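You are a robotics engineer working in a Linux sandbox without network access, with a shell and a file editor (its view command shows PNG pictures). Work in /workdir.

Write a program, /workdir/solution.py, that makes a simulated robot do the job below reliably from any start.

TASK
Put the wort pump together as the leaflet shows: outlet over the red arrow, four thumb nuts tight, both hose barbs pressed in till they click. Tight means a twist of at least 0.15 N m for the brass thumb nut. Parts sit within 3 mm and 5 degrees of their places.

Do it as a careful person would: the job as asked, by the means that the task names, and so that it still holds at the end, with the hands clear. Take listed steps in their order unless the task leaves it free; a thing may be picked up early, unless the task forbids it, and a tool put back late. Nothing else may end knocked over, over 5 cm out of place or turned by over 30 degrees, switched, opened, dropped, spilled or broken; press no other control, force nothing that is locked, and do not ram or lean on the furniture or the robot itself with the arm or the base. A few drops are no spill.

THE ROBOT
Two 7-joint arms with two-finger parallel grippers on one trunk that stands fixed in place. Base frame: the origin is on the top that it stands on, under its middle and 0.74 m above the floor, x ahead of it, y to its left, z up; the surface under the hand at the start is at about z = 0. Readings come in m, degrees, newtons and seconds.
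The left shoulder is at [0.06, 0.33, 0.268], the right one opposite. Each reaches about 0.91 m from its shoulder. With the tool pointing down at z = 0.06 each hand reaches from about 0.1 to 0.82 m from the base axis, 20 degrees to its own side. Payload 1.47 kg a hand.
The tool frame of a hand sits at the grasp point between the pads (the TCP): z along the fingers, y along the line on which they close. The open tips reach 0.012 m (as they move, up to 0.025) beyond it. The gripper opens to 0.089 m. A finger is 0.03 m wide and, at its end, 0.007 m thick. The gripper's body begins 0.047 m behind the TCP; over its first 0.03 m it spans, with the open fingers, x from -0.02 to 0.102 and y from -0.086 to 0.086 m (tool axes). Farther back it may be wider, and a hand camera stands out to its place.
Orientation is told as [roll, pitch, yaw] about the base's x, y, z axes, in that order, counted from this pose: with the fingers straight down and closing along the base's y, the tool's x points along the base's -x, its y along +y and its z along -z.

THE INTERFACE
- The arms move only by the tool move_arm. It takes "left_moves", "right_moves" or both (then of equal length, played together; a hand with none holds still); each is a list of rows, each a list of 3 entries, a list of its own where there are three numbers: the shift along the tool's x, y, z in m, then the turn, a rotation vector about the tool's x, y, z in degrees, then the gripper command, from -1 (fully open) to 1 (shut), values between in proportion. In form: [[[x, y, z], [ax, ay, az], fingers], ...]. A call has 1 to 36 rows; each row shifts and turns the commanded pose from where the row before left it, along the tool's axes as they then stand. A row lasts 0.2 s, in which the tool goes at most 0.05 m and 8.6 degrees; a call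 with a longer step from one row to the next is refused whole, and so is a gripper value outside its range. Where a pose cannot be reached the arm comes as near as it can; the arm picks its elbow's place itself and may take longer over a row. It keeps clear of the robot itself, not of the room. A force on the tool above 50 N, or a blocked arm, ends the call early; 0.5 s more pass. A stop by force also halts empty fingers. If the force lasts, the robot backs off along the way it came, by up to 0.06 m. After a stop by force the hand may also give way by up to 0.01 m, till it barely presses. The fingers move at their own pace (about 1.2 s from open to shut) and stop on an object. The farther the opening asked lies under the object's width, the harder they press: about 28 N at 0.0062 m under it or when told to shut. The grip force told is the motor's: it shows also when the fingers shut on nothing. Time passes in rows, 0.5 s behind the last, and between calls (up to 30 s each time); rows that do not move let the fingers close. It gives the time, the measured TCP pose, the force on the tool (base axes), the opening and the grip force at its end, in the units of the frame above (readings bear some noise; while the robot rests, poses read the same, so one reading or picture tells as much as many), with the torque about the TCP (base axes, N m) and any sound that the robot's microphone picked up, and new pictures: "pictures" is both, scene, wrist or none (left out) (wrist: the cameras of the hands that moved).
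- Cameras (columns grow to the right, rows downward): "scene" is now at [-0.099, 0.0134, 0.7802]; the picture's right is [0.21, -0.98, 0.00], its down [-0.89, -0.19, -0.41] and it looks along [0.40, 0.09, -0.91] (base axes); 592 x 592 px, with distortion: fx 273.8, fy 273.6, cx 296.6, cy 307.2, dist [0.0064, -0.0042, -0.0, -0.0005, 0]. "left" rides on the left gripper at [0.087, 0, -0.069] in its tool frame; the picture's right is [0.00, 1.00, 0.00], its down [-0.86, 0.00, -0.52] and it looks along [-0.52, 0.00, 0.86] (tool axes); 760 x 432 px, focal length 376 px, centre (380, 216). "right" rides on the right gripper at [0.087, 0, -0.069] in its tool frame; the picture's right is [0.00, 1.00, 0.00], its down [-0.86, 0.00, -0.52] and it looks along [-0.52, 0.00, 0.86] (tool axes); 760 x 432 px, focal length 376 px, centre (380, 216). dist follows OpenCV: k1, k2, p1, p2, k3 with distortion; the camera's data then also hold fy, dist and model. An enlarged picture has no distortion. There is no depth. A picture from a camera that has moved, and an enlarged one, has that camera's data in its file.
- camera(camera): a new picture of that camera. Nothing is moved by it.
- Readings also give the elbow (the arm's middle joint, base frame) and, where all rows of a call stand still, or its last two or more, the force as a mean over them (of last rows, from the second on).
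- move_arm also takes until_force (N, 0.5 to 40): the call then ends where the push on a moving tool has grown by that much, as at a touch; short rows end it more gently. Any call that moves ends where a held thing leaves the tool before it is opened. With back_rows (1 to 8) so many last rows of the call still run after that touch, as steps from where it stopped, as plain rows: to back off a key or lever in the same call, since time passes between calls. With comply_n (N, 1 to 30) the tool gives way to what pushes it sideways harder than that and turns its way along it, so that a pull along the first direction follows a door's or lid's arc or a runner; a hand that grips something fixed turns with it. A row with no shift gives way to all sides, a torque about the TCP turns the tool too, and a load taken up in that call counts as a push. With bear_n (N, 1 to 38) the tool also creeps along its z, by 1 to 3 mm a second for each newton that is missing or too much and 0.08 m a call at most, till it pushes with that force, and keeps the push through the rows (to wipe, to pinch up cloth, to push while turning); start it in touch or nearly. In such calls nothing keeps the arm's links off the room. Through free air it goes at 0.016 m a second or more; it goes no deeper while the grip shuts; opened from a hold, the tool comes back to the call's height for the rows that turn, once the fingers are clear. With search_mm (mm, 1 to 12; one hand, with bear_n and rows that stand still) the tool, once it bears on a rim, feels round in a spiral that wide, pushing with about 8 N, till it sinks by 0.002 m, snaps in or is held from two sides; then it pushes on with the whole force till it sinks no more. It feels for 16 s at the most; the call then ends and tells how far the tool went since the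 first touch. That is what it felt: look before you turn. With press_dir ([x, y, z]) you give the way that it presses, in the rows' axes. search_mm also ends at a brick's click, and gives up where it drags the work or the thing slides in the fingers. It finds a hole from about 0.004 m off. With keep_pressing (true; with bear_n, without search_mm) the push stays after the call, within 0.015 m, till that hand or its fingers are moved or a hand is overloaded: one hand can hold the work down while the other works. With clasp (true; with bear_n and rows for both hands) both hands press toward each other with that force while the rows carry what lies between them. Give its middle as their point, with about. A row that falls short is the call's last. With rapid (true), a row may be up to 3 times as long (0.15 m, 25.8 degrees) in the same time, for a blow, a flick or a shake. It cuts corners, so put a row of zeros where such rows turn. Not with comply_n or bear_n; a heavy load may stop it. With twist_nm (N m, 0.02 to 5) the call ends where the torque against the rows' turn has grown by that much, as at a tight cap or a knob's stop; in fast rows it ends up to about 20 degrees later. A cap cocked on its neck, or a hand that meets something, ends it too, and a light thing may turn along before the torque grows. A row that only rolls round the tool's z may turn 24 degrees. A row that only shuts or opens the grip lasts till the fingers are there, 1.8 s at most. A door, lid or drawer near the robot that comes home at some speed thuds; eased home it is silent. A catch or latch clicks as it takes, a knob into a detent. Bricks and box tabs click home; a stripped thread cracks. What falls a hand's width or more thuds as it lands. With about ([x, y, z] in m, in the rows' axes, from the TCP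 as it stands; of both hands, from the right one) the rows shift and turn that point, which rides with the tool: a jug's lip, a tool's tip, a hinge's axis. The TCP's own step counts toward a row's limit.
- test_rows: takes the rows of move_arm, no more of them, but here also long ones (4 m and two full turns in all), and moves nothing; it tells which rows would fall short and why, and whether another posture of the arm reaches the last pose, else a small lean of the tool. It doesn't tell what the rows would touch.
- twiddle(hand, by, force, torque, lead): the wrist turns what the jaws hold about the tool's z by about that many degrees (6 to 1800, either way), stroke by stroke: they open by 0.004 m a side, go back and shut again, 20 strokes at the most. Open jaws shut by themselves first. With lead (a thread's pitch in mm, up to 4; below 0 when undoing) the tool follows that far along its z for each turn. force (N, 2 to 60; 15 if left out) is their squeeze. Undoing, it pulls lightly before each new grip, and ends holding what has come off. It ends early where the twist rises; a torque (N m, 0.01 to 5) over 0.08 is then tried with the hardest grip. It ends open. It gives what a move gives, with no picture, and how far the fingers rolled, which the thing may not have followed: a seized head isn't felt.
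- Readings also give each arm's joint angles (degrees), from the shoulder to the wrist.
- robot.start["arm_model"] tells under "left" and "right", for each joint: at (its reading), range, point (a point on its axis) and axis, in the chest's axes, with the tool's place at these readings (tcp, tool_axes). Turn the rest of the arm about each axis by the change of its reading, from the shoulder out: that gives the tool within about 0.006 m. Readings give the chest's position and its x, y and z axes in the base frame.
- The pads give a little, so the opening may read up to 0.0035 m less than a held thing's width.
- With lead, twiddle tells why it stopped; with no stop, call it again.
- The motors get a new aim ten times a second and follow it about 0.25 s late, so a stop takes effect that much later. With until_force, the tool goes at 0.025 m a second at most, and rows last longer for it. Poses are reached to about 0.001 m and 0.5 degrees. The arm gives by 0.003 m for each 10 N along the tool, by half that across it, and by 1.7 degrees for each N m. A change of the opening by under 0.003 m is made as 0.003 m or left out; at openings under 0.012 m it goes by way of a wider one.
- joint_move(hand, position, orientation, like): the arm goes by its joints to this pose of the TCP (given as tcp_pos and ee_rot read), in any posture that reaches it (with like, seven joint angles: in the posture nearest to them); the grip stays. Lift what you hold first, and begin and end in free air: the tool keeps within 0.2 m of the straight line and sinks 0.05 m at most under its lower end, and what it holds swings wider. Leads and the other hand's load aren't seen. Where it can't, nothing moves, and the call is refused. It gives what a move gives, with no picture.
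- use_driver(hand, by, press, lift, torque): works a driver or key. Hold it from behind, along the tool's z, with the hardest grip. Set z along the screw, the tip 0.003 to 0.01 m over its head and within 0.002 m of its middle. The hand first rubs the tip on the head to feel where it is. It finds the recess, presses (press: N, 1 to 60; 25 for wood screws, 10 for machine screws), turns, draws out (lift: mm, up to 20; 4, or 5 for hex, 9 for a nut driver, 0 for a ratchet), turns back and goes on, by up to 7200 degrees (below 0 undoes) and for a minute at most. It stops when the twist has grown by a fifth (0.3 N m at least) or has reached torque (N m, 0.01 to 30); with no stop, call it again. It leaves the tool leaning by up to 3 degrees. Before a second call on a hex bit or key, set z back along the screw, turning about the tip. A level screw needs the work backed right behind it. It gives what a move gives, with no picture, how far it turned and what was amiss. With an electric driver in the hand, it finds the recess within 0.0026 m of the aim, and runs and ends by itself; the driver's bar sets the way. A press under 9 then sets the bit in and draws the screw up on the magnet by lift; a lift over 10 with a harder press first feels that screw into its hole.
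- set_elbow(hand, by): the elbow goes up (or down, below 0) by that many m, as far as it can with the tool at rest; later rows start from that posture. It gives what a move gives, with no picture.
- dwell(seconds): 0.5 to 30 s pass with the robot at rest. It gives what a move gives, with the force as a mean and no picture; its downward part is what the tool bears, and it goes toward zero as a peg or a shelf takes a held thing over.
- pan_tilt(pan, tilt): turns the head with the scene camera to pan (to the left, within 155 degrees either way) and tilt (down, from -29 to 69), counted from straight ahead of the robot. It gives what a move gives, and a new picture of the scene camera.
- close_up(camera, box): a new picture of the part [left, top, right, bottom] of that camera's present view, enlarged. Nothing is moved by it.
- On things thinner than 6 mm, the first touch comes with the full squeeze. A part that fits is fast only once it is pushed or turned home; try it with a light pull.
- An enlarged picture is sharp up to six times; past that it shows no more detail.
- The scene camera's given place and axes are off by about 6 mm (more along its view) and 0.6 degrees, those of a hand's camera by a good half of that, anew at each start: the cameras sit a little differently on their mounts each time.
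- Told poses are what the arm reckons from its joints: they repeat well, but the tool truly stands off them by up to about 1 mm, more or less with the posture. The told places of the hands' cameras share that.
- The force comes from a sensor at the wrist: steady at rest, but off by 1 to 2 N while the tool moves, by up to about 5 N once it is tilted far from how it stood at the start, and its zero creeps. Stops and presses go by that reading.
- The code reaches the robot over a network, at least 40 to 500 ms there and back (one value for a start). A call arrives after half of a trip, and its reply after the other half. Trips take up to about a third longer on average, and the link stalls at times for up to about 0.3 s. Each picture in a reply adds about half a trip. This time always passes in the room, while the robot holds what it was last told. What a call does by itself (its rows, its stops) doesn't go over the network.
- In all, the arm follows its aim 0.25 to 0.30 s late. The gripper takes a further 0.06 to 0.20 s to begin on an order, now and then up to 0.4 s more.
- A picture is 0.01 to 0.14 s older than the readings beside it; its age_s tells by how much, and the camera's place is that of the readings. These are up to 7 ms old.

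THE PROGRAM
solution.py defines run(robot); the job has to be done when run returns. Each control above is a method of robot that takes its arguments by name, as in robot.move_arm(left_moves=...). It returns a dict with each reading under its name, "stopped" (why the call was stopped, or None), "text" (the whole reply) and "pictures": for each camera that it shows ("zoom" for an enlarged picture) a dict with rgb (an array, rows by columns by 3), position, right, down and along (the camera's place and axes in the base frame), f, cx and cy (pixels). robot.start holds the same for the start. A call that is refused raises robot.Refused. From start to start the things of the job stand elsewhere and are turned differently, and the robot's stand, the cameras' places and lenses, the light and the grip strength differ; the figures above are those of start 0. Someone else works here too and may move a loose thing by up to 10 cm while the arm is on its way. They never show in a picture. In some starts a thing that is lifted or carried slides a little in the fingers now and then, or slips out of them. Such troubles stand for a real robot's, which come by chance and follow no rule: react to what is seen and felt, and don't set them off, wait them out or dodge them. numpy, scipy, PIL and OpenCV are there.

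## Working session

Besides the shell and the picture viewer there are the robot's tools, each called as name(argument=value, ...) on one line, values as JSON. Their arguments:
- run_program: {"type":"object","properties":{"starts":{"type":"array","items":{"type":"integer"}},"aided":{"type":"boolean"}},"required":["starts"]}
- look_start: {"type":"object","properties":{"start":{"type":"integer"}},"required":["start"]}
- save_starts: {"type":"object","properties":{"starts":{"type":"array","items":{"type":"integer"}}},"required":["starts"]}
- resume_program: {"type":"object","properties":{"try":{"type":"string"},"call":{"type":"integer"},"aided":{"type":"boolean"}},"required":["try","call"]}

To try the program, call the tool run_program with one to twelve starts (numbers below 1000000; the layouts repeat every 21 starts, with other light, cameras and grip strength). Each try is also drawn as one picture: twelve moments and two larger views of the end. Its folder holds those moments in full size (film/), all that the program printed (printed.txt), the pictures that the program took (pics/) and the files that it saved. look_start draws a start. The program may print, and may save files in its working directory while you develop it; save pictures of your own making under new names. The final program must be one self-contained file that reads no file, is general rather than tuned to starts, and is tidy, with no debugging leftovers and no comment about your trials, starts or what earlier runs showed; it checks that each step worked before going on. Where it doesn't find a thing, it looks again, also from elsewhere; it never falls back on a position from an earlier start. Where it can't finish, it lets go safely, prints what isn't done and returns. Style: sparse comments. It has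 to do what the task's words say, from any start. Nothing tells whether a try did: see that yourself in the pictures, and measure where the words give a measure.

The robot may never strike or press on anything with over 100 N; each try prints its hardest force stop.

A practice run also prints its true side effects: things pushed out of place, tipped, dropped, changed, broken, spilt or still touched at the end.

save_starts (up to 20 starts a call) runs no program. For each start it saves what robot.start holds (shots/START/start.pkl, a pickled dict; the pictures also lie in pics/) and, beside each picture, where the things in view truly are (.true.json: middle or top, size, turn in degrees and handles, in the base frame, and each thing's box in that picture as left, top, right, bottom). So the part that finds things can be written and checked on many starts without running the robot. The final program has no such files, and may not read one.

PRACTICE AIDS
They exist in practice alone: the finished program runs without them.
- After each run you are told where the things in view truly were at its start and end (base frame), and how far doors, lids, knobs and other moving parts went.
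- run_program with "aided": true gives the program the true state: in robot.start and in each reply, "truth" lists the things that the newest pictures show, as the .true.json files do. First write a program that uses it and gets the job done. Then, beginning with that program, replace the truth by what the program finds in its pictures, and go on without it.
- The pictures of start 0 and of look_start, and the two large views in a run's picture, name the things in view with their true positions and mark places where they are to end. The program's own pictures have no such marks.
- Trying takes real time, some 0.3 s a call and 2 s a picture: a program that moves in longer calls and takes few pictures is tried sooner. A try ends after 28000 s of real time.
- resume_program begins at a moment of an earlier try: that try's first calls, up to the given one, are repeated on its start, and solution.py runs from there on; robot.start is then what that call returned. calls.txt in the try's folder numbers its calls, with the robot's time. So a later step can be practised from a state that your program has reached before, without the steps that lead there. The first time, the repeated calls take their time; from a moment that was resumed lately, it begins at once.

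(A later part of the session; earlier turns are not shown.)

```bash
cd /workdir; cat src/70_plan.py src/80_handle.py
```

```text
# ---------------------------------------------------------------- choosing a grasp

# kind: width where it is gripped, height of the finger tips on it, least and most height from which it is let go
GRIPS = {
    "housing": (0.058, 0.030, 0.0, 0.0),
    "shaft": (0.008, 0.040, 0.005, 0.006),
    "washer": (0.022, 0.0003, 0.0, 0.038),
    "impeller": (0.040, 0.0095, 0.0, 0.03),
    "seal": (0.0087, 0.0022, 0.0, 0.0065),
    "sleeve": (0.014, 0.004, 0.0, 0.018),
    "cover": (0.024, 0.011, 0.0, 0.0),
    "nut": (0.0224, 0.005, 0.0, 0.001),
    "red barb": (0.022, 0.0135, 0.0, 0.005),
    "blue barb": (0.022, 0.0135, 0.0, 0.005),
}
PAD = 0.015
SEAL_WALL, SEAL_RIM, SHAFT_TIP, STUD_TIP = 0.0246, 0.027, 0.117, 0.131
PICK_BACK, SEAT_RISE = 0.05, 0.075
PICK_PLAY, SEAT_PLAY = 0.010, 0.005
NUT_OPEN, NUT_TIPS = 0.031, 0.127
BARB_ENDS = [(0.013, 0.036), (0.013, 0.006)]
NIP_OPEN, NIP_TIPS = 0.02, 0.1128

# lean of the tool, place of the pads' lowest corner beside the part's axis, cost
USUAL_LEANS = [(lean, max(PAD - 0.0004 * abs(lean), 0.004) * np.cos(np.radians(lean)), 0.012 * abs(lean))
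               for lean in (0, 12, -12, 25, -25, 40, 47, 55, 70)]
AWKWARD_LEANS = [(lean, beside, 0.3 + 0.005 * abs(lean) + 10 * abs(beside - PAD))
                 for lean, beside in product(range(-32, 57, 8), (0.004, 0.01, 0.016, 0.021, 0.026))
                 if beside * np.tan(np.radians(abs(lean))) < 0.0076]
NUDGING_LEANS = [(0, PAD), *product((0, 20, -20, 40, -36, 55, 64), (0.002, -0.002, -0.007))]
NUDGE, NUDGE_RISE = 0.045, 0.015


@dataclass
class Hold:
    """How a part sits in the jaws: its frame in the tool's."""
    T: np.ndarray
    width: float
    cost: float = 0.0
    failures: int = 0

    @property
    def lean(self):
        return float(np.degrees(np.arccos(np.clip(-self.T[2, 2], -1, 1))))


@dataclass
class Way:
    """A way for a hand to come down on a part, or with one."""
    hand: Hand
    hold: Hold
    tool: np.ndarray
    postures: np.ndarray
    merit: float
    drop: float = 0.0


def tool_over(yaw, lean, width, beside, height):
    """A tool frame whose pads have their lowest corner at this height and this far beside the z axis."""
    R, side = tool_axes(yaw, lean), 1 if lean >= 0 else -1
    return frame(R, yawed(yaw) @ (side * beside, 0, height) - R @ (-side * PAD, 0, tip_reach(width)))


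def upright_holds(part, leans=USUAL_LEANS):
    """Holds from the part's top, with the finger tips as low as its thin rim needs and the ground allows."""
    width, tips = GRIPS[part.kind][:2]
    thin = part.kind in ("washer", "impeller")
    on_pedestal = part.kind == "washer" and abs(part.T[2, 3] - LOOKS["washer"][3]) < 0.002
    ground = -0.005 if on_pedestal else 0.0003 if part.kind == "washer" else 0.0018
    yaws = {"housing": (0, 15, -15, 180, 165, 195), "cover": (0, 22, 45, 68)}.get(part.kind, (0,))
    for lean, beside, cost in leans + [(0, PAD + side, 0.35) for side in (0.009, -0.009) if width < 0.03]:
        beside = min(beside, 0.006) if thin and lean else beside
        corner = tips - thin * beside * np.tan(np.radians(abs(lean)))
        cost += 150 * max(ground - corner, 0) * (part.kind == "washer")
        for yaw in yaws:
            tool = tool_over(yaw, lean, width, beside, max(corner, ground))
            if part.kind != "seal":
                yield Hold(inverse(tool), width, cost)
            elif cost == 0:
                yield from (Hold(inverse(shifted(tool, (0, side, 0))), width) for side in (SEAL_WALL, -SEAL_WALL))


def lying_holds(part):
    """Holds across a part that lies on its side, and from end to end."""
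    width, tips = GRIPS[part.kind][:2]
    radius, length = LOOKS[part.kind][4], part.shape.height
    rest = frame(ON_SIDE, radius * UP)
    for yaw, lean, cost in [(0, a, 0.008 * abs(a - 55)) for a in (55, 45, 65, 30, 15, 0, -12)] + [
            (180, a, 0.46 + 0.02 * abs(a)) for a in (0, -12, 15, 30, 50)]:
        slope = np.radians(abs(lean) + 0.01)
        gentle = min(2 * PAD * np.cos(slope), (radius - 0.002) / np.tan(slope))
        toward_foot = gentle if (yaw == 0) == (lean >= 0) else (radius - 0.002) * np.tan(slope)
        for slide in (0, 0.004, -0.01):
            tool = shifted(tool_over(yaw, lean, width, 0, 0.002), (tips + slide + toward_foot, 0, 0))
            yield Hold(inverse(tool) @ rest, width, cost + 30 * abs(slide))
    for yaw in (90, -90):
        for lean, beside in [(a, PAD - 0.00028 * abs(a)) for a in (0, -12, 15, 30, 50)] + [(0, 0.004), (0, 0.026)]:
            tool = shifted(tool_over(yaw, lean, length, beside, 0.002), (length / 2, 0, 0))
            yield Hold(inverse(tool) @ rest, length, 0.8 + 0.2 * (beside != PAD))


def slanting_holds(part):
    """Holds across a round part, from whatever side of it is up."""
    width, tips = GRIPS[part.kind][:2]
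    grip = UP * (part.shape.height / 2 if part.kind == "shaft" else tips + 0.005)
    for lean in [a for a in range(-165, 181, 15) if abs(abs(a) - part.tilt) < 62]:
        R = tool_axes(0, lean)
        for beside in (0, 0.009, -0.009):
            tool = frame(R, grip - R @ (beside, 0, tip_reach(width) - 0.005))
            yield Hold(inverse(tool), width, 0.6 + 0.004 * abs(abs(lean) - part.tilt) + 10 * abs(beside))


def inverted_holds(part):
    """Holds on a nut that stands on its head. Those that lean far can lay it on its side."""
    width, rest = GRIPS[part.kind][0], frame(UPSIDE_DOWN, part.shape.height * UP)
    for lean, beside in ((62, -0.0005), (55, 0.0005), (-25, 0.004), (-33, 0.002), (0, PAD), (0, 0.004), (0, 0.026),
                         (12, 0.022), (-12, 0.022), (25, 0.012)):
        yield Hold(inverse(tool_over(0, lean, width, beside, 0.0015)) @ rest, width)


def sideways_holds(part):
    """Holds on a round part that does not stand, by any stretch of it and from any side."""
    width, tips = GRIPS[part.kind][:2]
    stretches = [(width, tips + 0.005)] + BARB_ENDS * ("barb" in part.kind)
    leans = [lean for lean in range(-174, 180, 12) if abs(abs(lean) - part.tilt) < 64]
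    sides = [(width, height, yawed(roll) @ tool_axes(0, lean), abs(roll))
             for (width, height), roll, lean in product(stretches, range(-24, 25, 8), leans)]
    sides += [(part.shape.height, part.shape.height / 2, yawed(roll) @ ON_SIDE.T @ tool_axes(yaw, 0), 20)
              for roll, yaw in product(range(-60, 61, 10), (90, -90))]
    for (width, height, R, cost), beside in product(sides, (0, 0.006, -0.006, 0.0115, -0.0115)):
        tool, balls = frame(R, height * UP - R @ (beside, 0, tip_reach(width) - 0.004)), hand_balls(width + 0.001)
        if gap_to_solids(placed_balls([tool], balls), balls[:, 3], part.shape.solids)[0] > -0.0005:
            yield Hold(inverse(tool), width, 0.005 * cost + 10 * abs(beside))


def lies_flat(part):
    return abs(part.tilt - 90) < 8 and bool(LOOKS[part.kind][4])


def holds_on(part):
    if part.tilt < 20 or part.kind in ("housing", "cover", "seal", "washer"):
        return list(upright_holds(part))
    if lies_flat(part):
        return list(lying_holds(part))
    if part.kind == "nut" and part.tilt > 165:
        return list(inverted_holds(part))
    return list(slanting_holds(part)) + list(upright_holds(part)) * (part.tilt < 90)


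def awkward_holds(part):
    """Holds that only serve to get a part out of a tight place."""
    if part.tilt < 20:
        return upright_holds(part, AWKWARD_LEANS)
    return sideways_holds(part) if LOOKS[part.kind][4] and part.tilt < 150 else []


def spins(kind, T):
    """Frames in which a part looks and rests just as in this one, for jaws that close about level."""
    shape = SHAPES[kind]
    slanted = abs(T[2, 2]) < 0.85 and not shape.symmetry
    frames = [T @ frame(yawed(a)) for a in range(0, 360, 180 if slanted else shape.symmetry or 15)]
    flip = frame(turn((1, 0, 0), 180), UP * shape.height)
    return frames + [F @ flip for F in frames if slanted and kind in REVERSIBLE]


class Planner(World):
    def lift_for(self, part, hold):
        """How far a part has to rise to come free."""
        if part.bottom > 0.05:
            return max(STUD_TIP + 0.004 - part.bottom, 0.018)
        if part.tilt < 20 and part.kind == "shaft":
            return 0.03
        return 0.006 if part.tilt < 20 and hold.lean > 30 else 0.018

    def ways_to_take(self, hand, part, hold):
        """Ways to take the part with this hold, the best first."""
        tools, lift = np.array([T @ inverse(hold.T) for T in spins(part.kind, part.T)]), self.lift_for(part, hold)
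        balls = hand_balls(hold.width + PICK_PLAY, hold.width)
        merits, postures = self.reach(hand, tools, balls, lift, PICK_BACK, part)
        way_out = part.middle + lift * UP - PICK_BACK * np.array([0, 0.4, 0.7, 1])[:, None] * tools[:, None, :3, 2]
        room = gap_to_solids(way_out.reshape(-1, 1, 3), np.array([part.shape.radius]), self.around(part)).reshape(-1, 4)
        merits -= 0.6 * (room.min(1) < np.minimum(room[:, 0], 0) - 0.001) + 9 * (tools[:, 2, 2] > -0.2)
        return [Way(hand, hold, tools[k], postures[k], merits[k] - hold.cost)
                for k in np.argsort(-merits) if merits[k] > -5]

    def takes(self, part, family=holds_on):
        """Each hand's best few ways to take a part, whatever is to become of it."""
        best, holds = [], list(family(part))
        for hand in self.hands:
            ways = [way for hold in holds for way in self.ways_to_take(hand, part, hold)[:1]]
            best += sorted(ways, key=lambda way: -way.merit)[:3 if part.tilt < 100 else None]
        if family is holds_on and (not best or self.variety > 0.15):
            best += self.takes(part, awkward_holds)
        return best

    def ways_to_put(self, hand, kind, hold, place, least, most):
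        """Ways to bring a part with this hold as near above a place as the fingers can go, within these heights."""
        balls = hand_balls(hold.width + SEAT_PLAY, hold.width)
        tools = np.array([shifted(T @ inverse(hold.T), least * UP) for T in spins(kind, place)])
        drops, solids = np.full(len(tools), least), self.solids() + [TABLE]
        while True:
            lacking = 0.0008 - gap_to_solids(placed_balls(tools, balls), balls[:, 3], solids)
            rise = np.minimum(np.maximum(lacking, 0.0005) * (lacking > 0), most - drops)
            if rise.max() < 1e-6:
                break
            tools[:, 2, 3] += rise
            drops += rise
        merits, postures = self.reach(hand, tools, balls, SEAT_RISE - drops.min())
        merits -= 25 * (drops - drops.min())
        return [Way(hand, hold, tools[k], postures[k], merits[k], drops[k])
                for k in np.argsort(-merits) if np.isfinite(merits[k])]

    def ways_to_seat(self, hand, kind, hold, seat):
        width, _, least, most = GRIPS[kind]
        if hold.width != width or hold.lean > 95:
            return []
        most = min(most, SHAFT_TIP - 0.0015 - seat[2, 3]) if kind == "washer" else most
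        return self.ways_to_put(hand, kind, hold, self.motor.T @ seat, least, most)

    def direct_plan(self, part, seat, known):
        """The best way to take a part so that the same hand can seat it; known keeps the ways to seat it."""
        best = None
        for hold in sorted(holds_on(part), key=lambda hold: hold.cost):
            for hand in self.hands if best is None or best.merit < 1.7 - hold.cost else []:
                key = hand.name, hold.T.round(4).tobytes()
                ways = self.ways_to_take(hand, part, hold) if known.get(key, True) else []
                if ways and key not in known:
                    with self.without(part):
                        known[key] = self.ways_to_seat(hand, part.kind, hold, seat)
                if ways and known[key]:
                    ways[0].merit += known[key][0].merit - 0.15 * (not hand.calibrated)
                    best = ways[0] if best is None or ways[0].merit > best.merit else best
        return best

    def free_spots(self, part):
        """Places on the bench with room for the part, well apart, the handiest for both arms first."""
        spots = self.spots[~self.unseen] * (1, 1, 0)
        room = gap_to_solids(spots[:, None] + 0.01 * UP, np.zeros(1), self.solids())
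        reaches = np.array([np.linalg.norm(spots - hand.arm.base, axis=1) for hand in self.hands])
        inner = inland(self.bench, spots) > 0.08
        merit = (3 * np.minimum(room, 0.08) - np.abs(reaches - 0.45).max(0)
                 - 0.5 * np.linalg.norm(spots - self.motor.T[:3, 3], axis=1) - 4 * np.maximum(0.2 - spots[:, 0], 0))
        chosen = []
        for k in np.argsort(-merit):
            if (len(chosen) < 12 and inner[k] and room[k] > 1.8 * part.shape.radius + 0.02
                    and all(np.linalg.norm(spots[k] - spot) > 0.07 for spot in chosen)):
                chosen.append(spots[k])
        return chosen

    def layovers(self, part, spot, as_it_lay=False):
        """Frames in which the part can be set down on a spot. One that is upside down is laid on its side first."""
        R, yaws = np.eye(3), part.shape.symmetry
        if as_it_lay:
            R, yaws = part.T[:3, :3], 360
        elif part.kind == "shaft" or "barb" in part.kind or part.tilt > 75 and part.kind in ("nut", "sleeve"):
            R, yaws = ON_SIDE, 360
        elif part.kind == "impeller" and part.tilt > 100:
            R, yaws = turn((0, 1, 0), 87), 360
        middle = spot - UP * Part(part.kind, posed(part.kind, R, np.zeros(3))).bottom
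        return [posed(part.kind, yawed(yaw) @ R, middle) for yaw in range(0, max(yaws, 1), 45)]

    def relay_plan(self, part, seat, known):
        """A way to take a part, and a place to set it down from which it can be seated."""
        takes, best = self.takes(part), None
        with self.without(part):
            for tried, spot in enumerate(self.free_spots(part) if takes else []):
                for place in self.layovers(part, spot):
                    puts = [(way.merit + put.merit, way) for way in takes
                            for put in self.ways_to_put(way.hand, part.kind, way.hold, place, 0.0, 0.007)[:1]]
                    onward = self.direct_plan(Part(part.kind, place), seat, known) if puts else None
                    if onward:
                        merit, way = max(puts, key=lambda put: put[0])
                        if best is None or merit + onward.merit > best[0]:
                            best = merit + onward.merit, way, place
                if best and tried:
                    break
        return best and best[1:]

    def clearing_plan(self, part):
        """What to move so that the hands have more room at this part, be it the part itself, and a way to take that."""
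        others = [other for other in self.parts if other.seat is None and other not in (part, self.board)]
        moved, ways = part, self.takes(part)
        for other in [] if ways else sorted(others, key=lambda other: np.linalg.norm(other.middle - part.middle))[:3]:
            with self.without(other):
< truncated lines 287-294 >
...      balls, options = hand_balls(0), []
        corners = np.vstack([solid.corners() for solid in part.solids()])
        heights = np.linspace(part.bottom + 0.003, max(corners[:, 2].max() - 0.004, part.bottom + 0.003), 3)
        stances = list(product((90, -90, 0, 180), NUDGING_LEANS, heights))
        costs = np.array([0.25 * (side % 180 == 0) + 30 * height for side, _, height in stances])
        solids = self.around(part) + self.room + CAMERA_MAST
        near = np.array([yawed(a) @ (r, 0, 0.5 * r) for a in range(0, 360, 15) for r in (0.02, 0.04, 0.06, 0.1)])
        for towards in range(0, 360, 10):
            push = yawed(towards) @ (NUDGE, 0, 0)
            path = part.middle + np.linspace(0, 1, 6)[:, None] * push
            room = gap_to_solids(path[:, None], np.zeros(1), solids)
            before, after = (np.mean(gap_to_solids(at + near[:, None], np.zeros(1), solids) > 0) for at in path[::5])
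            if room.min() < min(room[0], part.shape.radius) - 0.003 or not on_bench(self.bench, path[-1] + 2 * push):
                continue
            along = (corners - part.middle) @ unit(push)
            starts = {height: part.middle * (1, 1, 0) + unit(push) * (along[corners[:, 2] > height].min() - 0.018)
                      for height in heights}
            tools = np.array([shifted(tool_over(towards + side, lean, 0, beside, height), starts[height])
                              for side, (lean, beside), height in stances])
            for hand in self.hands:
                merits, postures = self.reach(hand, tools, balls, NUDGE_RISE, PICK_BACK, part)
                best = np.argsort(costs - merits)[:min(16, np.isfinite(merits).sum())]
                with self.without(part):
                    onward = [self.reach(hand, frame(p=share * push) @ tools[best], balls, NUDGE_RISE, PICK_BACK)[0]
                              for share in (0.5, 1) if len(best)]
                merits[best] += np.sum(onward, 0) / 2 - costs[best] + 20 * min(room[-1], 0.05) + 8 * (after - before)
                options += [(Way(hand, None, tools[k], postures[k], merits[k]), push)
                            for k in best if np.isfinite(merits[k])]
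        return max(options, key=lambda option: option[0].merit, default=(None, None))

    def ways_from_above(self, hand, point, balls, width, lean=0):
        """Ways to bring the finger tips straight down to a point."""
        tools = [shifted(tool_over(yaw, lean, width, 0 if lean else PAD, 0), point) for yaw in range(0, 360, 15)]
        merits, postures = self.reach(hand, tools, balls, SEAT_RISE)
        return [Way(hand, None, tools[k], postures[k], merits[k] - 0.3 * (not hand.calibrated))
                for k in np.flatnonzero(np.isfinite(merits))]

    def screwing_plan(self, nut):
        """The way to a nut from which the hand can roll farthest, with the postures of that roll, 12 degrees apart."""
        balls = hand_balls(NUT_OPEN, GRIPS["nut"][0])
        balls[:3, 3] += 0.008 * self.spare
        point = apply(self.motor.T, (*nut.seat[:2, 3], NUT_TIPS))
        options, solids = [], self.solids() + [TABLE]
        for hand in self.hands:
            ways = self.ways_from_above(hand, point, balls, GRIPS["nut"][0])
            sweep, free = [np.array([way.postures[1] for way in ways])], []
            for roll in range(12, 265, 12) if ways else ():
                q, reached = hand.arm.solve(np.array([way.tool for way in ways]) @ frame(yawed(roll)), sweep[-1])
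                links, fingers, slack = self.leeway(hand, q, balls, solids)
                sweep.append(q)
                free.append(reached & (links > 0.008 + 0.007 * self.spare) & (fingers > 0) & (slack > 10))
            for k, way in enumerate(ways):
                steps = np.cumprod(np.array(free)[:, k]).sum() // 2 * 2
                way.postures = np.vstack([way.postures[0], np.array(sweep)[:steps + 1, k]])
                options += [(way.merit + 0.06 * steps, way, 12 * steps)] * int(steps >= 4)
        if not options:
            raise Setback("no room to turn the nut")
        return max(options, key=lambda option: option[0])[1:]

    def nipping_plan(self, lean):
        """The way to the shaft's tip on which the jaws close along its lean."""
        point, width = apply(self.motor.T, (0, 0, NIP_TIPS)), GRIPS["shaft"][0]
        ways = [way for hand in self.hands
                for way in self.ways_from_above(hand, point, hand_balls(NIP_OPEN, width), width)]
        if not ways:
            raise Setback("no way to the shaft's tip")
        return max(ways, key=lambda way: way.merit + abs(way.tool[:3, 1] @ unit(lean)))

    def pressing_plan(self, part, aside=0):
        point = apply(part.T, (0, 0, part.shape.height + 0.005)) + aside
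        for leans in ((0,), (10, -10), (20, -20), (30, -30)):
            ways = [way for hand in self.hands for lean in leans
                    for way in self.ways_from_above(hand, point, hand_balls(0), 0, lean)]
            if ways:
                return max(ways, key=lambda way: way.merit)
        raise Setback(f"no way to press on the {part.kind}")


# ---------------------------------------------------------------- taking and placing

def nearest_turn(kind, place, hold, tool):
    """The tool frame nearest to this one that puts the held part in its place."""
    now = inverse(place) @ tool @ hold.T
    yaw = np.degrees(np.arctan2(now[1, 0] - now[0, 1], now[0, 0] + now[1, 1]))
    symmetry = SHAPES[kind].symmetry
    yaw = symmetry * round(yaw / symmetry) if symmetry else yaw
    return place @ frame(yawed(yaw)) @ inverse(hold.T)


def likeliest_shift(shift, ray, radius):
    """One picture tells depth poorly: put a seen shift, along its line of sight, where it is likeliest."""
    depth = shift @ ray
    across = shift - depth * ray
    slid = np.linalg.norm(across) > (0.0013 if across[2] < 0 else 0.0026)
    weights = np.array([1, 1, 0.04 if slid else 1]) / 0.0007 ** 2
    trust = (radius / 2e-5) ** 2
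    depth = (trust * depth - weights @ (across * ray)) / (trust + weights @ ray ** 2)
    return (across + depth * ray) * (1 if slid else 0.6)


class Handler(Planner):
    def measure(self, hand, part):
        """Find a loose part closely, in an enlarged picture."""
        shape = part.shape
        view = self.look(hand, part.middle, 1.3 * shape.size + 0.016).behind(self.around(part))
        T = align(view, shape, part.T, 0.008)[1]
        if shape.symmetry == 360:
            mask = colour_masks(view)[LOOKS[part.kind][0]][0]
            trials = [align(view, shape, T @ frame(yawed(yaw)), 0.003) for yaw in range(0, 360, 90)]
            T = max(trials, key=lambda trial: trial[0] * overlap(view, Part(part.kind, trial[1]), mask) ** 2)[1]
        share, T = fit(view, shape, T, yaw_spread(shape, T), reach=0.002)
        dbg("measure", part.kind, round(share, 2), T[:3, 3].round(4), round(heading(T[:3, 0]), 1))
        keep(view, shape, T, "measure")
        if share < 0.35:
            part.score, part.doubtful = 0.5 * part.score, True
            raise Setback(f"the {part.kind} does not look as it should")
        part.T, part.located = T, True

    def take(self, part, way):
        hand, hold, kind, middle = way.hand, way.hold, part.kind, part.middle
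        self.travel(hand, way.postures[0], way.postures[1:])
        self.note(self.look(hand), hand)
        if part not in self.parts or part.kind != kind or np.linalg.norm(part.middle - middle) > 0.03:
            raise Setback(f"the {kind} is no longer there")
        self.line(hand, opening=hold.width + PICK_PLAY)
        self.measure(hand, part)
        ways = [w for w in self.ways_to_take(hand, part, hold) if angle_between(w.tool, way.tool) < 20]
        if not ways:
            raise Setback(f"the {part.kind} lies otherwise than it seemed")
        tool = min(ways, key=lambda w: angle_between(w.tool, way.tool)).tool
        above = shifted(tool, self.lift_for(part, hold) * UP)
        self.line(hand, above @ frame(p=(0, 0, -0.6 * PICK_BACK)))
        part.doubtful = True
        try:
            self.glide(hand, above, 0.005)
            self.glide(hand, shifted(tool, -0.0008 * UP * (part.kind == "washer")), 0.004, touch=0.002)
            self.grip(hand, part, hold)
            stopped = self.line(hand, above, step=0.006, until_force=14)["stopped"]
            self.check_load(hand)
            if stopped and "force" in stopped:
                hand.load = hand.hold = None
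                self.parts.append(part)
                raise Setback(f"the {part.kind} does not come free")
        finally:
            if not hand.load:
                self.line(hand, opening=hold.width + PICK_PLAY)
                self.line(hand, above, step=0.008)
            self.line(hand, above @ frame(p=(0, 0, -PICK_BACK)), step=0.015)
        self.check_load(hand)

    def nudge(self, part, way, push):
        """Push a part out of a corner with the shut fingers."""
        hand = way.hand
        self.line(hand, opening=0)
        self.travel(hand, way.postures[0], way.postures[1:])
        part.doubtful = True
        self.fallen.add(part.kind)
        try:
            self.glide(hand, shifted(way.tool, NUDGE_RISE * UP), 0.005)
            self.glide(hand, way.tool, 0.004, touch=0.004)
            self.line(hand, shifted(way.tool, push), step=0.004, until_force=5)
            part.T = shifted(part.T, 0.8 * (hand.aim - way.tool)[:3, 3])
        finally:
            self.line(hand, shifted(hand.aim, NUDGE_RISE * UP) @ frame(p=(0, 0, -PICK_BACK)), step=0.015)
            self.line(hand, opening=NUT_OPEN)

    def grip(self, hand, part, hold):
        self.line(hand, opening=0)
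        if not self.holds(hand, hold.width):
            self.dead_ends.append(hand.aim)
            raise Setback(f"the jaws did not close on the {part.kind}")
        self.parts.remove(part)
        middle = part.shape.middle
        offset = (apply(inverse(self.pose(hand)), part.middle) - apply(hold.T, middle)) * (1, 0, 1)
        hand.load, hand.hold = part, Hold(shifted(hold.T, offset), hold.width)

    def measure_load(self, hand):
        """Find how the part sits in the jaws, and tell whether it has moved there."""
        shape, tool, middle = hand.load.shape, self.pose(hand), hand.load.shape.middle
        T, axes = tool @ hand.hold.T, tool[:3, :3]
        view = self.look(hand, apply(T, middle), 1.25 * shape.size + 0.014)
        starts = [align(view, shape, nudged(T, np.array([0, 0, 0, 0, tilt, 0]), axes, middle), 0.009, tool[:3, 0])
                  for tilt in (0, 5, -5, 10, -10, 16, -16, 23, -23)]
        spin = 1.5 * bool(shape.symmetry)
        level_share, straight = fit(view, shape, starts[0][1], (0.002, 0.0005, 0.002, 0, 0, spin), axes, 0.002)
        share, tilted = fit(view, shape, max(starts, key=lambda start: start[0])[1],
                            (0.002, 0.0005, 0.002, 0.4, 2.5, spin), axes, 0.002)
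        seen = straight if level_share > 0.8 * share else tilted
        shift = apply(seen, middle) - apply(T, middle)
        likeliest = likeliest_shift(shift, unit(apply(seen, middle) - view.eye), shape.radius)
        dbg("in hand", hand.load.kind, round(level_share, 2), round(share, 2), "shift", (axes.T @ shift * 1000).round(1), (axes.T @ likeliest * 1000).round(1), "turn", *[(axes.T @ Rotation.from_matrix(X[:3, :3] @ T[:3, :3].T).as_rotvec(degrees=True)).round(1) for X in (seen, tilted)])
        keep(view, shape, seen, "load")
        if max(level_share, share) < 0.3:
            self.line(hand)
            self.check_load(hand)
            hand.hold.failures += 1
            raise Setback(f"the {hand.load.kind} does not show in the jaws as it should")
        hand.hold.T = inverse(tool) @ shifted(seen, likeliest - shift)
        return np.linalg.norm(likeliest) > 0.002 or angle_between(seen, T) > 3

    def load_solids(self, hand, margin):
        return Part(hand.load.kind, self.pose(hand) @ hand.hold.T).solids(margin) if hand.load else []

    def pump_in_view(self, hand):
        towards = apply(inverse(self.pose(hand)) @ self.motor.T, (0, 0, 0.11)) - CAMERA_AT
        return unit(towards) @ CAMERA_LOOK > np.cos(np.radians(24))

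    def pump_shows(self, hand, tool):
        """The share of the pump's edges that would show past the load from this tool frame."""
        eye = apply(tool, CAMERA_AT)
        points = apply(self.motor.T, Stack(self.fitted).edges(apply(inverse(self.motor.T), eye))[0])
        ahead = unit(points - eye) @ tool[:3, :3] @ CAMERA_LOOK > np.cos(np.radians(31))
        blockers = finger_solids(tool, hand.hold.width) + Part(hand.load.kind, tool @ hand.hold.T).solids(0.002)
        return (ahead & ~hidden(blockers, eye, points)).mean()

    def peek(self, hand):
        """Find the pump from a little way off, and come back."""
        home = self.joints(hand)
        tools = [shifted(hand.aim, yawed(yaw) @ (far, 0, 0.03)) for yaw in range(0, 360, 30) for far in (0.06, 0.11)]
        merits, postures = self.reach(hand, tools, self.balls(hand))
        shares = np.array([self.pump_shows(hand, tool) for tool in tools])
        merits = np.where(shares > 0.2, merits + 4 * shares, -np.inf)
        if np.isfinite(merits.max()):
            self.travel(hand, postures[np.argmax(merits), 0])
            self.sight_pump(hand)
            self.travel(hand, home)

    def sight_pump(self, hand):
        """Find the pump closely, as this hand reckons places in its present posture."""
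        view = self.look(hand, apply(self.motor.T, (0, 0, 0.1)), 0.15).behind(self.load_solids(hand, 0.002))
        self.move_motor(self.match_pump(view, self.doubt))
        self.doubt = 0.012

    def let_go(self, hand, place):
        """Open the jaws a little and rise clear of the part."""
        part, width, hand.load, hand.hold = Part(hand.load.kind, place, 1.0), hand.hold.width, None, None
        self.line(hand, opening=width + SEAT_PLAY)
        self.rise(hand)
        return part

    def set_down(self, hand, places):
        """Put the held part on the first of these places that the hand can get to."""
        for place in places:
            for way in self.ways_to_put(hand, hand.load.kind, hand.hold, place, 0.0, 0.008)[:1]:
                self.travel(hand, way.postures[0], way.postures[1:])
                self.line(hand, shifted(way.tool, 0.025 * UP), step=0.02)
                self.line(hand, shifted(way.tool, -0.0005 * UP), step=0.0025, until_force=4)
                self.check_load(hand)
                part = self.let_go(hand, place)
                part.doubtful = way.drop > 0.003 or part.tilt > 20 and not lies_flat(part)
                self.fallen.add(part.kind)
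                return self.parts.append(part)
        raise Setback(f"no way to set the {hand.load.kind} down")

    def put_aside(self, hand):
        part = hand.load
        self.set_down(hand, [T for as_it_lay in (False, True) for spot in self.free_spots(part)
                             for T in self.layovers(part, spot, as_it_lay)])
```

```bash
cd /workdir; ls runs/044_start200; wc -l runs/044_start200/calls.txt; tail -n 150 runs/044_start200/calls.txt | cut -c1-260
```

```text
calls.txt
film
film.png
pics
printed.txt
solution.py
791 runs/044_start200/calls.txt
642 1207.7 s move_arm
643 1209.4 s move_arm
644 1210.2 s move_arm
645 1212.2 s joint_move
646 1214.2 s joint_move
647 1215.2 s joint_move
648 1215.4 s close_up
649 1217.4 s move_arm
650 1218.5 s joint_move
651 1219.6 s joint_move
652 1221.2 s joint_move
653 1221.3 s close_up
654 1223.1 s move_arm
655 1223.9 s move_arm
656 1226.4 s move_arm
657 1228.2 s move_arm
658 1229.1 s move_arm
659 1230.8 s move_arm
660 1231.6 s move_arm
661 1233.1 s move_arm
662 1236.6 s joint_move
663 1239.2 s joint_move
664 1241.7 s joint_move
665 1243.2 s joint_move
666 1243.3 s camera
667 1245.5 s move_arm
668 1245.6 s close_up
669 1246.7 s move_arm
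670 1248.6 s move_arm
671 1250.2 s move_arm
672 1251.7 s move_arm
673 1253.1 s move_arm
674 1254.5 s move_arm
675 1256.3 s joint_move
676 1288.1 s move_arm
677 1289.8 s move_arm
678 1291.7 s move_arm
679 1293.8 s move_arm
680 1294.9 s joint_move
681 1297.2 s move_arm
682 1297.3 s close_up
683 1300.6 s joint_move
684 1301.7 s joint_move
685 1302.7 s move_arm
686 1303.9 s joint_move
687 1304.8 s move_arm
688 1304.9 s close_up
689 1308.1 s joint_move
690 1309.2 s joint_move
691 1310.1 s move_arm
692 1311.6 s joint_move
693 1315.9 s move_arm
694 1318.0 s move_arm
695 1319.1 s joint_move
696 1321.4 s move_arm
697 1322.5 s joint_move
698 1323.8 s move_arm
699 1325.0 s move_arm
700 1327.9 s move_arm
701 1329.3 s move_arm
702 1330.8 s move_arm
703 1331.6 s move_arm
704 1334.2 s joint_move
705 1334.3 s camera
706 1336.5 s move_arm
707 1336.6 s close_up
708 1337.7 s move_arm
709 1339.5 s move_arm
710 1341.2 s move_arm
711 1342.5 s move_arm
712 1343.8 s move_arm
713 1345.3 s move_arm
714 1349.8 s move_arm
715 1350.7 s joint_move
716 1352.2 s move_arm
717 1353.3 s joint_move
718 1355.2 s move_arm
719 1356.0 s joint_move
720 1358.1 s move_arm
721 1359.1 s joint_move
722 1361.2 s move_arm
723 1362.3 s joint_move
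724 1362.4 s close_up
725 1365.4 s joint_move
726 1367.0 s move_arm
727 1369.1 s move_arm
728 1372.2 s move_arm
729 1373.6 s move_arm
730 1377.4 s move_arm
731 1379.1 s move_arm
732 1380.7 s joint_move
733 1382.5 s move_arm
734 1383.6 s joint_move
735 1384.7 s move_arm
736 1384.9 s close_up
737 1388.2 s joint_move
738 1389.5 s joint_move
739 1390.5 s move_arm
740 1392.0 s joint_move
741 1395.2 s move_arm
742 1396.9 s move_arm
743 1397.9 s joint_move
744 1400.0 s move_arm
745 1402.3 s move_arm
746 1403.3 s joint_move
747 1404.5 s move_arm
748 1407.4 s move_arm
749 1408.7 s move_arm
750 1410.1 s move_arm
751 1411.0 s move_arm
752 1412.8 s joint_move
753 1413.0 s camera
754 1415.0 s move_arm
755 1415.2 s close_up
756 1416.2 s move_arm
757 1418.0 s move_arm
758 1419.7 s move_arm
759 1421.4 s move_arm
760 1422.7 s move_arm
761 1424.2 s move_arm
762 1429.2 s move_arm
763 1431.1 s move_arm
764 1432.9 s move_arm
765 1434.0 s joint_move
766 1436.1 s move_arm
767 1437.3 s joint_move
768 1439.0 s move_arm
769 1439.1 s close_up
770 1441.9 s joint_move
771 1443.2 s move_arm
772 1443.3 s close_up
773 1445.2 s joint_move
774 1446.2 s move_arm
775 1456.6 s move_arm
776 1457.6 s joint_move
777 1459.5 s move_arm
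778 1461.5 s move_arm
779 1462.5 s joint_move
780 1464.1 s move_arm
781 1465.2 s joint_move
782 1467.1 s move_arm
783 1468.6 s joint_move
784 1469.8 s move_arm
785 1473.0 s move_arm
786 1474.1 s move_arm
787 1475.7 s move_arm
788 1476.6 s move_arm
789 1478.4 s joint_move
790 1480.0 s joint_move
791 1481.7 s joint_move
```

```bash
cd /workdir; cat src/10_kin.py src/30_space.py; grep -il "refused" runs/04[0-4]*/printed.txt runs/039*/printed.txt; grep -c refused runs/039*/printed.txt runs/044*/printed.txt
```

```text
"""Puts the wort pump together: finds each part by its edges, fits it by feel, and checks it before the next."""

import copy
from contextlib import contextmanager, suppress
from dataclasses import dataclass
from itertools import product

import cv2
import numpy as np
from scipy.optimize import least_squares
from scipy.sparse.csgraph import dijkstra
from scipy.spatial.transform import Rotation

HANDS = ("left", "right")
UP = np.array([0.0, 0.0, 1.0])
FINGERS_DOWN = np.diag([-1.0, 1.0, -1.0])
CAMERA_AT = np.array([0.087, 0.0, -0.069])
CAMERA_LOOK = np.array([-0.5183, 0.0, 0.8552])
FULL_OPEN = 0.089


# ---------------------------------------------------------------- geometry

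def unit(v):
    v = np.asarray(v, float)
    return v / np.maximum(np.linalg.norm(v, axis=-1, keepdims=True), 1e-12)


def wrap(degrees, period=360.0):
    return (degrees + period / 2) % period - period / 2


def turn(axis, degrees):
    return Rotation.from_rotvec(np.radians(degrees) * unit(axis)).as_matrix()


def yawed(degrees):
    c, s = np.cos(np.radians(degrees)), np.sin(np.radians(degrees))
    return np.array([[c, -s, 0], [s, c, 0], [0, 0, 1.0]])


def heading(v):
    return float(np.degrees(np.arctan2(v[1], v[0])))


def frame(R=np.eye(3), p=(0, 0, 0)):
    T = np.eye(4)
    T[:3, :3], T[:3, 3] = R, p
    return T


def shifted(T, by):
    return frame(T[:3, :3], T[:3, 3] + by)


def apply(T, points):
    return np.asarray(points, float) @ T[:3, :3].T + T[:3, 3]


def inverse(T):
    return frame(T[:3, :3].T, -T[:3, :3].T @ T[:3, 3])


def angle_between(A, B):
    return float(np.degrees(np.arccos(np.clip((np.trace(A[:3, :3].T @ B[:3, :3]) - 1) / 2, -1, 1))))


def tool_axes(yaw, lean=0.0):
    """Fingers down; a positive lean lifts the camera's side of the hand."""
    return yawed(yaw) @ FINGERS_DOWN @ turn((0, 1, 0), lean)


def tip_reach(width):
    """How far the finger tips stand out beyond the TCP at this opening."""
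    return float(np.sqrt(0.055 ** 2 - (width / 2 - 0.0085) ** 2) - 0.0295)


# ---------------------------------------------------------------- kinematics

class Arm:
    """Batched forward and inverse kinematics from the robot's own arm model."""

    def __init__(self, model, chest):
        self.at = np.array(model["at"], float)
        self.low, self.high = np.array(model["range"], float).T
        self.points = np.array(model["point"], float) + chest
        self.axes = unit(model["axis"])
        u, _, vt = np.linalg.svd(np.array(model["tool_axes"], float).T)
        self.tool = frame(u @ vt, np.array(model["tcp"]) + chest)
        self.base = self.points[0] * [1, 1, 0]
        self.sense = np.sign(self.axes[0, 2])
        self.cross = np.array([np.cross(np.eye(3), a) for a in self.axes])

    def forward(self, q):
        """Joint points, joint axes and tool frames for joint angles of shape (n, 7)."""
        delta = np.radians(np.atleast_2d(q) - self.at)
        n = len(delta)
        R, t = np.tile(np.eye(3), (n, 1, 1)), np.zeros((n, 3))
        points, axes = np.empty((n, 7, 3)), np.empty((n, 7, 3))
        for i, K in enumerate(self.cross):
            points[:, i], axes[:, i] = R @ self.points[i] + t, R @ self.axes[i]
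            a = delta[:, i, None, None]
            R = R @ (np.eye(3) + np.sin(a) * K + (1 - np.cos(a)) * (K @ K))
            t = points[:, i] - R @ self.points[i]
        T = np.tile(np.eye(4), (n, 1, 1))
        T[:, :3, :3], T[:, :3, 3] = R @ self.tool[:3, :3], R @ self.tool[:3, 3] + t
        return points, axes, T

    def solve(self, goals, q, locked=None, rounds=25):
        """Joint angles near q for each goal frame, and which of them reach it."""
        q = np.array(q, float)
        live = np.arange(len(q))
        reached = np.zeros(len(q), bool)
        for _ in range(rounds):
            points, axes, T = self.forward(q[live])
            spin = Rotation.from_matrix(goals[live, :3, :3] @ T[:, :3, :3].transpose(0, 2, 1)).as_rotvec()
            error = np.hstack([goals[live, :3, 3] - T[:, :3, 3], 0.3 * spin])
            size = np.linalg.norm(error, axis=1)
            J = np.concatenate([np.cross(axes, T[:, None, :3, 3] - points), 0.3 * axes], 2)
            if locked is not None:
                J[:, locked] = 0
            damping = (1e-5 + 0.05 * size ** 2)[:, None, None] * np.eye(6)
            step = np.degrees(J @ np.linalg.solve(J.transpose(0, 2, 1) @ J + damping, error[..., None]))[..., 0]
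            step *= np.minimum(1, 25 / (np.abs(step).max(1, keepdims=True) + 1e-9))
            q[live] = np.clip(q[live] + step, self.low + 1, self.high - 1)
            reached[live] = size < 3e-4
            live = live[size >= 3e-4]
            if not len(live):
                break
        return q, reached

    def postures(self, goals, swivels):
        """Elbow-up solutions for each goal and each swivel of the upper arm: (goal index, angles)."""
        index = np.repeat(np.arange(len(goals)), len(swivels))
        goals = np.asarray(goals)[index]
        wrist = goals[:, :3, 3] - 0.247 * goals[:, :3, 2] - self.base
        reach = np.hypot(wrist[:, 0], wrist[:, 1])
        q = np.zeros((len(goals), 7))
        q[:, 2] = np.tile(swivels, len(goals) // len(swivels))
        q[:, 0] = self.sense * np.degrees(np.arctan2(wrist[:, 1], wrist[:, 0])) - 0.8 * q[:, 2]
        q[:, 1] = np.interp(reach, (0.2, 0.45, 0.7), (-35, 5, 55))
        q[:, 3] = np.interp(reach, (0.2, 0.45, 0.7), (160, 125, 55))
        q[:, 5] = 180 - q[:, 3] - q[:, 1]
        q = np.clip(q, self.low + 1, self.high - 1)
        _, axes, T = self.forward(q)
        sine = (np.cross(T[:, :3, 1], goals[:, :3, 1]) * axes[:, 6]).sum(1)
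        q[:, 6] = np.degrees(np.arctan2(sine, (T[:, :3, 1] * goals[:, :3, 1]).sum(1)))
        q, reached = self.solve(goals, q, locked=2)
        return index[reached], q[reached]


# ---------------------------------------------------------------- free space

BENCH = (0.85, 1.2)
LEAFLET_WIDTH, LEAFLET_SLANT, LEAFLET_LEAN = 0.42, 0.30, 25.0
TABLE = box((-3, -3, -1), (3, 3, 0))
SELF_BERTH, CAMERA_BERTH = 0.027, 0.006
# joint_move may choose a way of its own where the upper arm leans farther back, or the tool swings wider, than this
LEAN_BACK, WIDEST_SWING = -50, 0.1
CAMERA_MAST = [post(0.056, 0, 0.07, margin=0.004), box((-0.1, -0.03, 0.07), (0.07, 0.03, 0.112), 0.003),
               post(0.038, 0.07, 0.125, x=-0.092, margin=0.003),
               Solid(frame(turn((0, 1, 0), -13), (-0.085, 0, 0.45)), (0.034, 0.018, 0.37), margin=0.004),
               box((-0.2, -0.08, 0.72), (-0.05, 0.08, 0.9))]
BOARD_RESTS = [*(box((x - 0.004, -0.066, 0.028), (x + 0.004, 0.004, 0.036)) for x in (-0.022, -0.058)),
               *(post(r, 0.028, top, 0.07, y) for y in (0, -0.055) for r, top in ((0.007, 0.036), (0.004, 0.043)))]


def hand_balls(width, shut_to=None):
    """Balls (x, y, z, radius) in the tool frame that fill the gripper and its camera."""
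    h, tip = width / 2, tip_reach(shut_to or width)
    balls = [(0, 0, -0.14, 0.046), (0.093, 0, -0.086, 0.028), (0.06, 0, -0.105, 0.018), (-0.046, 0, -0.106, 0.022)]
    for s in (1, -1):
        balls += [(x, s * (h + 0.0035), tip - z, 0.004)
                  for x in (-0.011, -0.004, 0.004, 0.011) for z in (0.004, 0.012)]
        balls += [(x, s * (h + 0.008), tip - z, 0.009) for x in (-0.008, 0.008) for z in (0.026, 0.039)]
        balls += [(x, s * (h + 0.011), tip - 0.055, 0.013) for x in (-0.006, 0.006)]
        balls += [(0, s * (0.045 + 0.65 * h), -0.057, 0.018), (0, s * 0.026, -0.074, 0.035),
                  (0, s * 0.018, -0.11, 0.041), (-0.049, s * 0.008, -0.088, 0.015), (0, s * 0.045, -0.168, 0.013)]
    return np.array(balls)


def finger_solids(tool, width):
    h, tip = width / 2, tip_reach(width)
    solids = []
    for s in (1, -1):
        for thick, z0, z1 in ((0.008, tip - 0.02, tip), (0.019, tip - 0.07, tip - 0.016)):
            y0, y1 = sorted((s * (h + 0.001), s * (h + thick)))
            solids.append(box((-0.015, y0, z0), (0.015, y1, z1), 0.0008).at(tool))
    return solids


def placed_balls(tools, balls):
    tools = np.asarray(tools)
    return np.einsum("nij,mj->nmi", tools[:, :3, :3], balls[:, :3]) + tools[:, None, :3, 3]


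def link_balls(arm, q):
    """Centres (n, m, 3) and radii of balls along the links, the column and upper arm first; and the tool frames."""
    points, axes, tools = arm.forward(q)
    shoulder, upper, elbow, wrist, flange = (points[:, i] for i in (0, 2, 3, 4, 6))
    fore = wrist + axes[:, 4] * ((elbow - wrist) * axes[:, 4]).sum(1, keepdims=True)
    knuckle = flange - 0.097 * tools[:, :3, 2]
    bulge = 0.07 * arm.sense * axes[:, 1]
    balls = [(shoulder * (1, 1, k), r) for k, r in ((0.0, 0.064), (0.25, 0.054), (0.5, 0.054), (0.75, 0.054))]
    balls += [(shoulder, 0.058), (shoulder + bulge, 0.062)]
    balls += [(shoulder + (upper - shoulder) * k + bulge * b, 0.056) for k, b in ((0.3, 0.95), (0.5, 0.25), (0.75, 0))]
    balls += [(elbow + s * 0.045 * axes[:, 3], 0.056) for s in (1, -1)]
    balls += [(fore + (wrist - fore) * k, 0.05) for k in (0.05, 0.25, 0.45, 0.65, 0.83)]
    balls += [(wrist + s * 0.025 * axes[:, 5], 0.048) for s in (1, -1)]
    balls += [(knuckle, 0.048), ((knuckle + flange) / 2, 0.042)]
    return np.stack([b[0] for b in balls], 1), np.array([b[1] for b in balls]), tools


def gap_to_solids(centres, radii, solids):
    """Least gap between each row of balls and any of the solids."""
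    gap = np.full(len(centres), 0.2)
    flat = centres.reshape(-1, 3)
    floor = (centres[..., 2] - radii).min(0)
    for solid in solids:
        top = solid.T[2, 3] + np.abs(solid.T[2, :3]) @ solid.half + solid.margin
        near = floor < top + 0.06
        if len(flat) and near.any():
            gap = np.minimum(gap, (solid.distance(centres[:, near]) - radii[near]).min(1))
    return gap


def gap_between(centres, radii, others, other_radii):
    square = ((centres ** 2).sum(-1)[:, :, None] + (others ** 2).sum(-1)[:, None, :]
              - 2 * centres @ others.transpose(0, 2, 1))
    return (np.sqrt(np.maximum(square, 0)) - radii[:, None] - other_radii).min((1, 2))


def arm_balls(arm, q, balls):
    links, radii, tools = link_balls(arm, q)
    return np.hstack([links, placed_balls(tools, balls)]), np.r_[radii, balls[:, 3]]


def arm_gaps(arm, q, balls, solids, other):
    """For each posture the gaps of the links and those of the hand: to the solids, the other arm and its own arm."""
    links, radii, tools = link_balls(arm, q)
    hand = placed_balls(tools, balls)
    link_gaps = [gap_to_solids(links[:, 4:], radii[4:], solids),
                 gap_between(links[:, 4:], radii[4:], *other) - SELF_BERTH / 2,
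                 gap_between(links[:, -4:], radii[-4:], links[:, :7], radii[:7]) + 0.012]
    hand_gaps = [gap_to_solids(hand[:, some], balls[some, 3], solids) for some in (slice(-1), slice(-1, None))]
    for centres, sizes in (other, (links[:, :9], radii[:9])):
        berths = np.tile(SELF_BERTH * (np.arange(len(sizes)) > 0), (len(balls), 1))
        berths[balls[:, 0] > 0.05, 1:4] = CAMERA_BERTH
        hand_gaps.append(gap_between(hand, balls[:, 3], centres, sizes + berths))
    return np.transpose(link_gaps), np.transpose(hand_gaps)


def stages(arm, start, goal, least):
    """Postures that split a joint move into at least so many pieces, none of which swings the tool wide."""
    for count in range(least, least + 8):
        q = np.linspace(start, goal, 2 * count + 1)
        tips = arm.forward(q)[2][:, :3, 3]
        if np.linalg.norm(tips[1::2] - (tips[:-1:2] + tips[2::2]) / 2, axis=1).max() < WIDEST_SWING:
            break
    return q[2::2]


def scattered_postures(arm, ends, limits, rng):
    """Postures above the two ends, and folded ones between them."""
    tools = arm.forward(ends)[2]
    offsets = np.c_[rng.normal(0, 0.06, (60, 2)), rng.uniform(0.01, 0.22, 60)]
    goals = np.array([shifted(tools[i % 2], d) for i, d in enumerate(offsets)])
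    near, reached = arm.solve(goals, ends[np.arange(60) % 2])
    free = ends[0] + rng.uniform(-0.2, 1.2, (260, 7)) * (ends[1] - ends[0])
    free[:, 0] += rng.normal(0, 25, 260)
    free[:, 1], free[:, 3] = rng.uniform(max(limits[0][1], -60), 15, 260), rng.uniform(85, 150, 260)
    free[:, 4] *= 0.5
    free[:, 5] = 180 - free[:, 1] - free[:, 3]
    return np.clip(np.vstack([near[reached], free]), *limits)


def linking_postures(ends, allowed, limits, rng):
    """A chain of small moves between the two ends, found by growing a tree from each; empty if they do not meet."""
    trees, shares = [[[end]] for end in ends], np.linspace(0, 1, 13)[1:, None]
    for side in np.arange(200) % 2:
        mine, other = trees[side], trees[1 - side]
        tips = np.array([path[-1] for path in mine])
        met = [other[k] for k in rng.integers(len(other) // 2, len(other), 16)]
        sources = [np.argmin(np.linalg.norm(tips - path[-1], axis=1)) for path in met]
        sources += list(rng.integers(len(mine), size=32))
        strays = tips[sources[16:]] + rng.normal(0, 25, (32, 7)) * (rng.random((32, 7)) < 0.35)
        moves = np.vstack([[path[-1] for path in met], np.clip(strays, *limits)]) - tips[sources]
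        lengths = np.maximum(np.abs(moves).max(1) / 36, 1)
        q = tips[sources, None] + shares * (moves / lengths[:, None])[:, None]
        for k, steps in enumerate(np.cumprod(allowed(q.reshape(-1, 7)).reshape(-1, 12), 1).sum(1)):
            if k < 16 and steps == 12 and lengths[k] == 1:
                return np.array(mine[sources[k]] + met[k])
            if steps > 2:
                mine.append(mine[sources[k]] + [q[k, steps - 1 if steps == 12 else steps - 2]])
    return np.zeros((0, 7))


def find_route(arm, start, goal, gaps, wanted, rng):
    """Postures that lead from start to goal by straight joint moves with room to spare, or None."""
    ends = np.array([start, goal], float)
    end_gaps = gaps(ends)

    def allowed(q):
        away = np.abs(q[:, None] - ends).max(2, keepdims=True)
        return (gaps(q) >= np.minimum(wanted, (np.minimum(end_gaps, wanted) - 0.004 + 0.0007 * away).min(1))).all(1)

    def passable(a, b):
        return allowed(np.linspace(a, b, max(3, int(np.abs(b - a).max() / 3) + 2))).all()

    def by_way_of(stops):
        nodes, checked = np.vstack([ends, stops]), set()
        heights = arm.forward(nodes)[2][:, 2, 3]
        length = (np.linalg.norm((nodes[:, None] - nodes) * (1, 1, 0.6, 1, 0.5, 0.5, 0.3), axis=2)
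                  + 80 * np.abs(heights[:, None] + heights))
        for _ in range(400):
            total, before = dijkstra(length, indices=0, return_predecessors=True)
            if not np.isfinite(total[1]):
                break
            path = [1]
            while path[0]:
                path.insert(0, before[path[0]])
            for a, b in zip(path, path[1:]):
                if (a, b) not in checked and not passable(nodes[a], nodes[b]):
                    length[a, b] = length[b, a] = np.inf
                    break
                checked.add((a, b))
            else:
                return list(nodes[path[1:]])
        return None

    if passable(*ends):
        return [ends[1]]
    limits = arm.low + 3, arm.high - 3
    if wanted > 0.01:
        limits[0][1] = LEAN_BACK
    stops = scattered_postures(arm, ends, limits, rng)
    return (by_way_of(stops[(gaps(stops) > np.minimum(wanted, end_gaps.min(0) + 0.01)).all(1)][:140])
            or by_way_of(linking_postures(ends, allowed, limits, rng)))
runs/042_start235/printed.txt
runs/044_start200/printed.txt
runs/044_start204/printed.txt
runs/039_start193/printed.txt
runs/039_start196/printed.txt
runs/039_start188/printed.txt:0
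runs/039_start189/printed.txt:0
runs/039_start190/printed.txt:0
runs/039_start191/printed.txt:0
runs/039_start192/printed.txt:0
runs/039_start193/printed.txt:1
runs/039_start194/printed.txt:0
runs/039_start195/printed.txt:0
runs/039_start196/printed.txt:1
runs/039_start197/printed.txt:0
runs/039_start198/printed.txt:0
runs/039_start199/printed.txt:0
runs/044_start200/printed.txt:17
runs/044_start201/printed.txt:0
runs/044_start202/printed.txt:0
runs/044_start203/printed.txt:0
runs/044_start204/printed.txt:1
runs/044_start205/printed.txt:0
runs/044_start206/printed.txt:0
runs/044_start207/printed.txt:0
runs/044_start208/printed.txt:0
runs/044_start209/printed.txt:0
runs/044_start210/printed.txt:0
runs/044_start211/printed.txt:0
```

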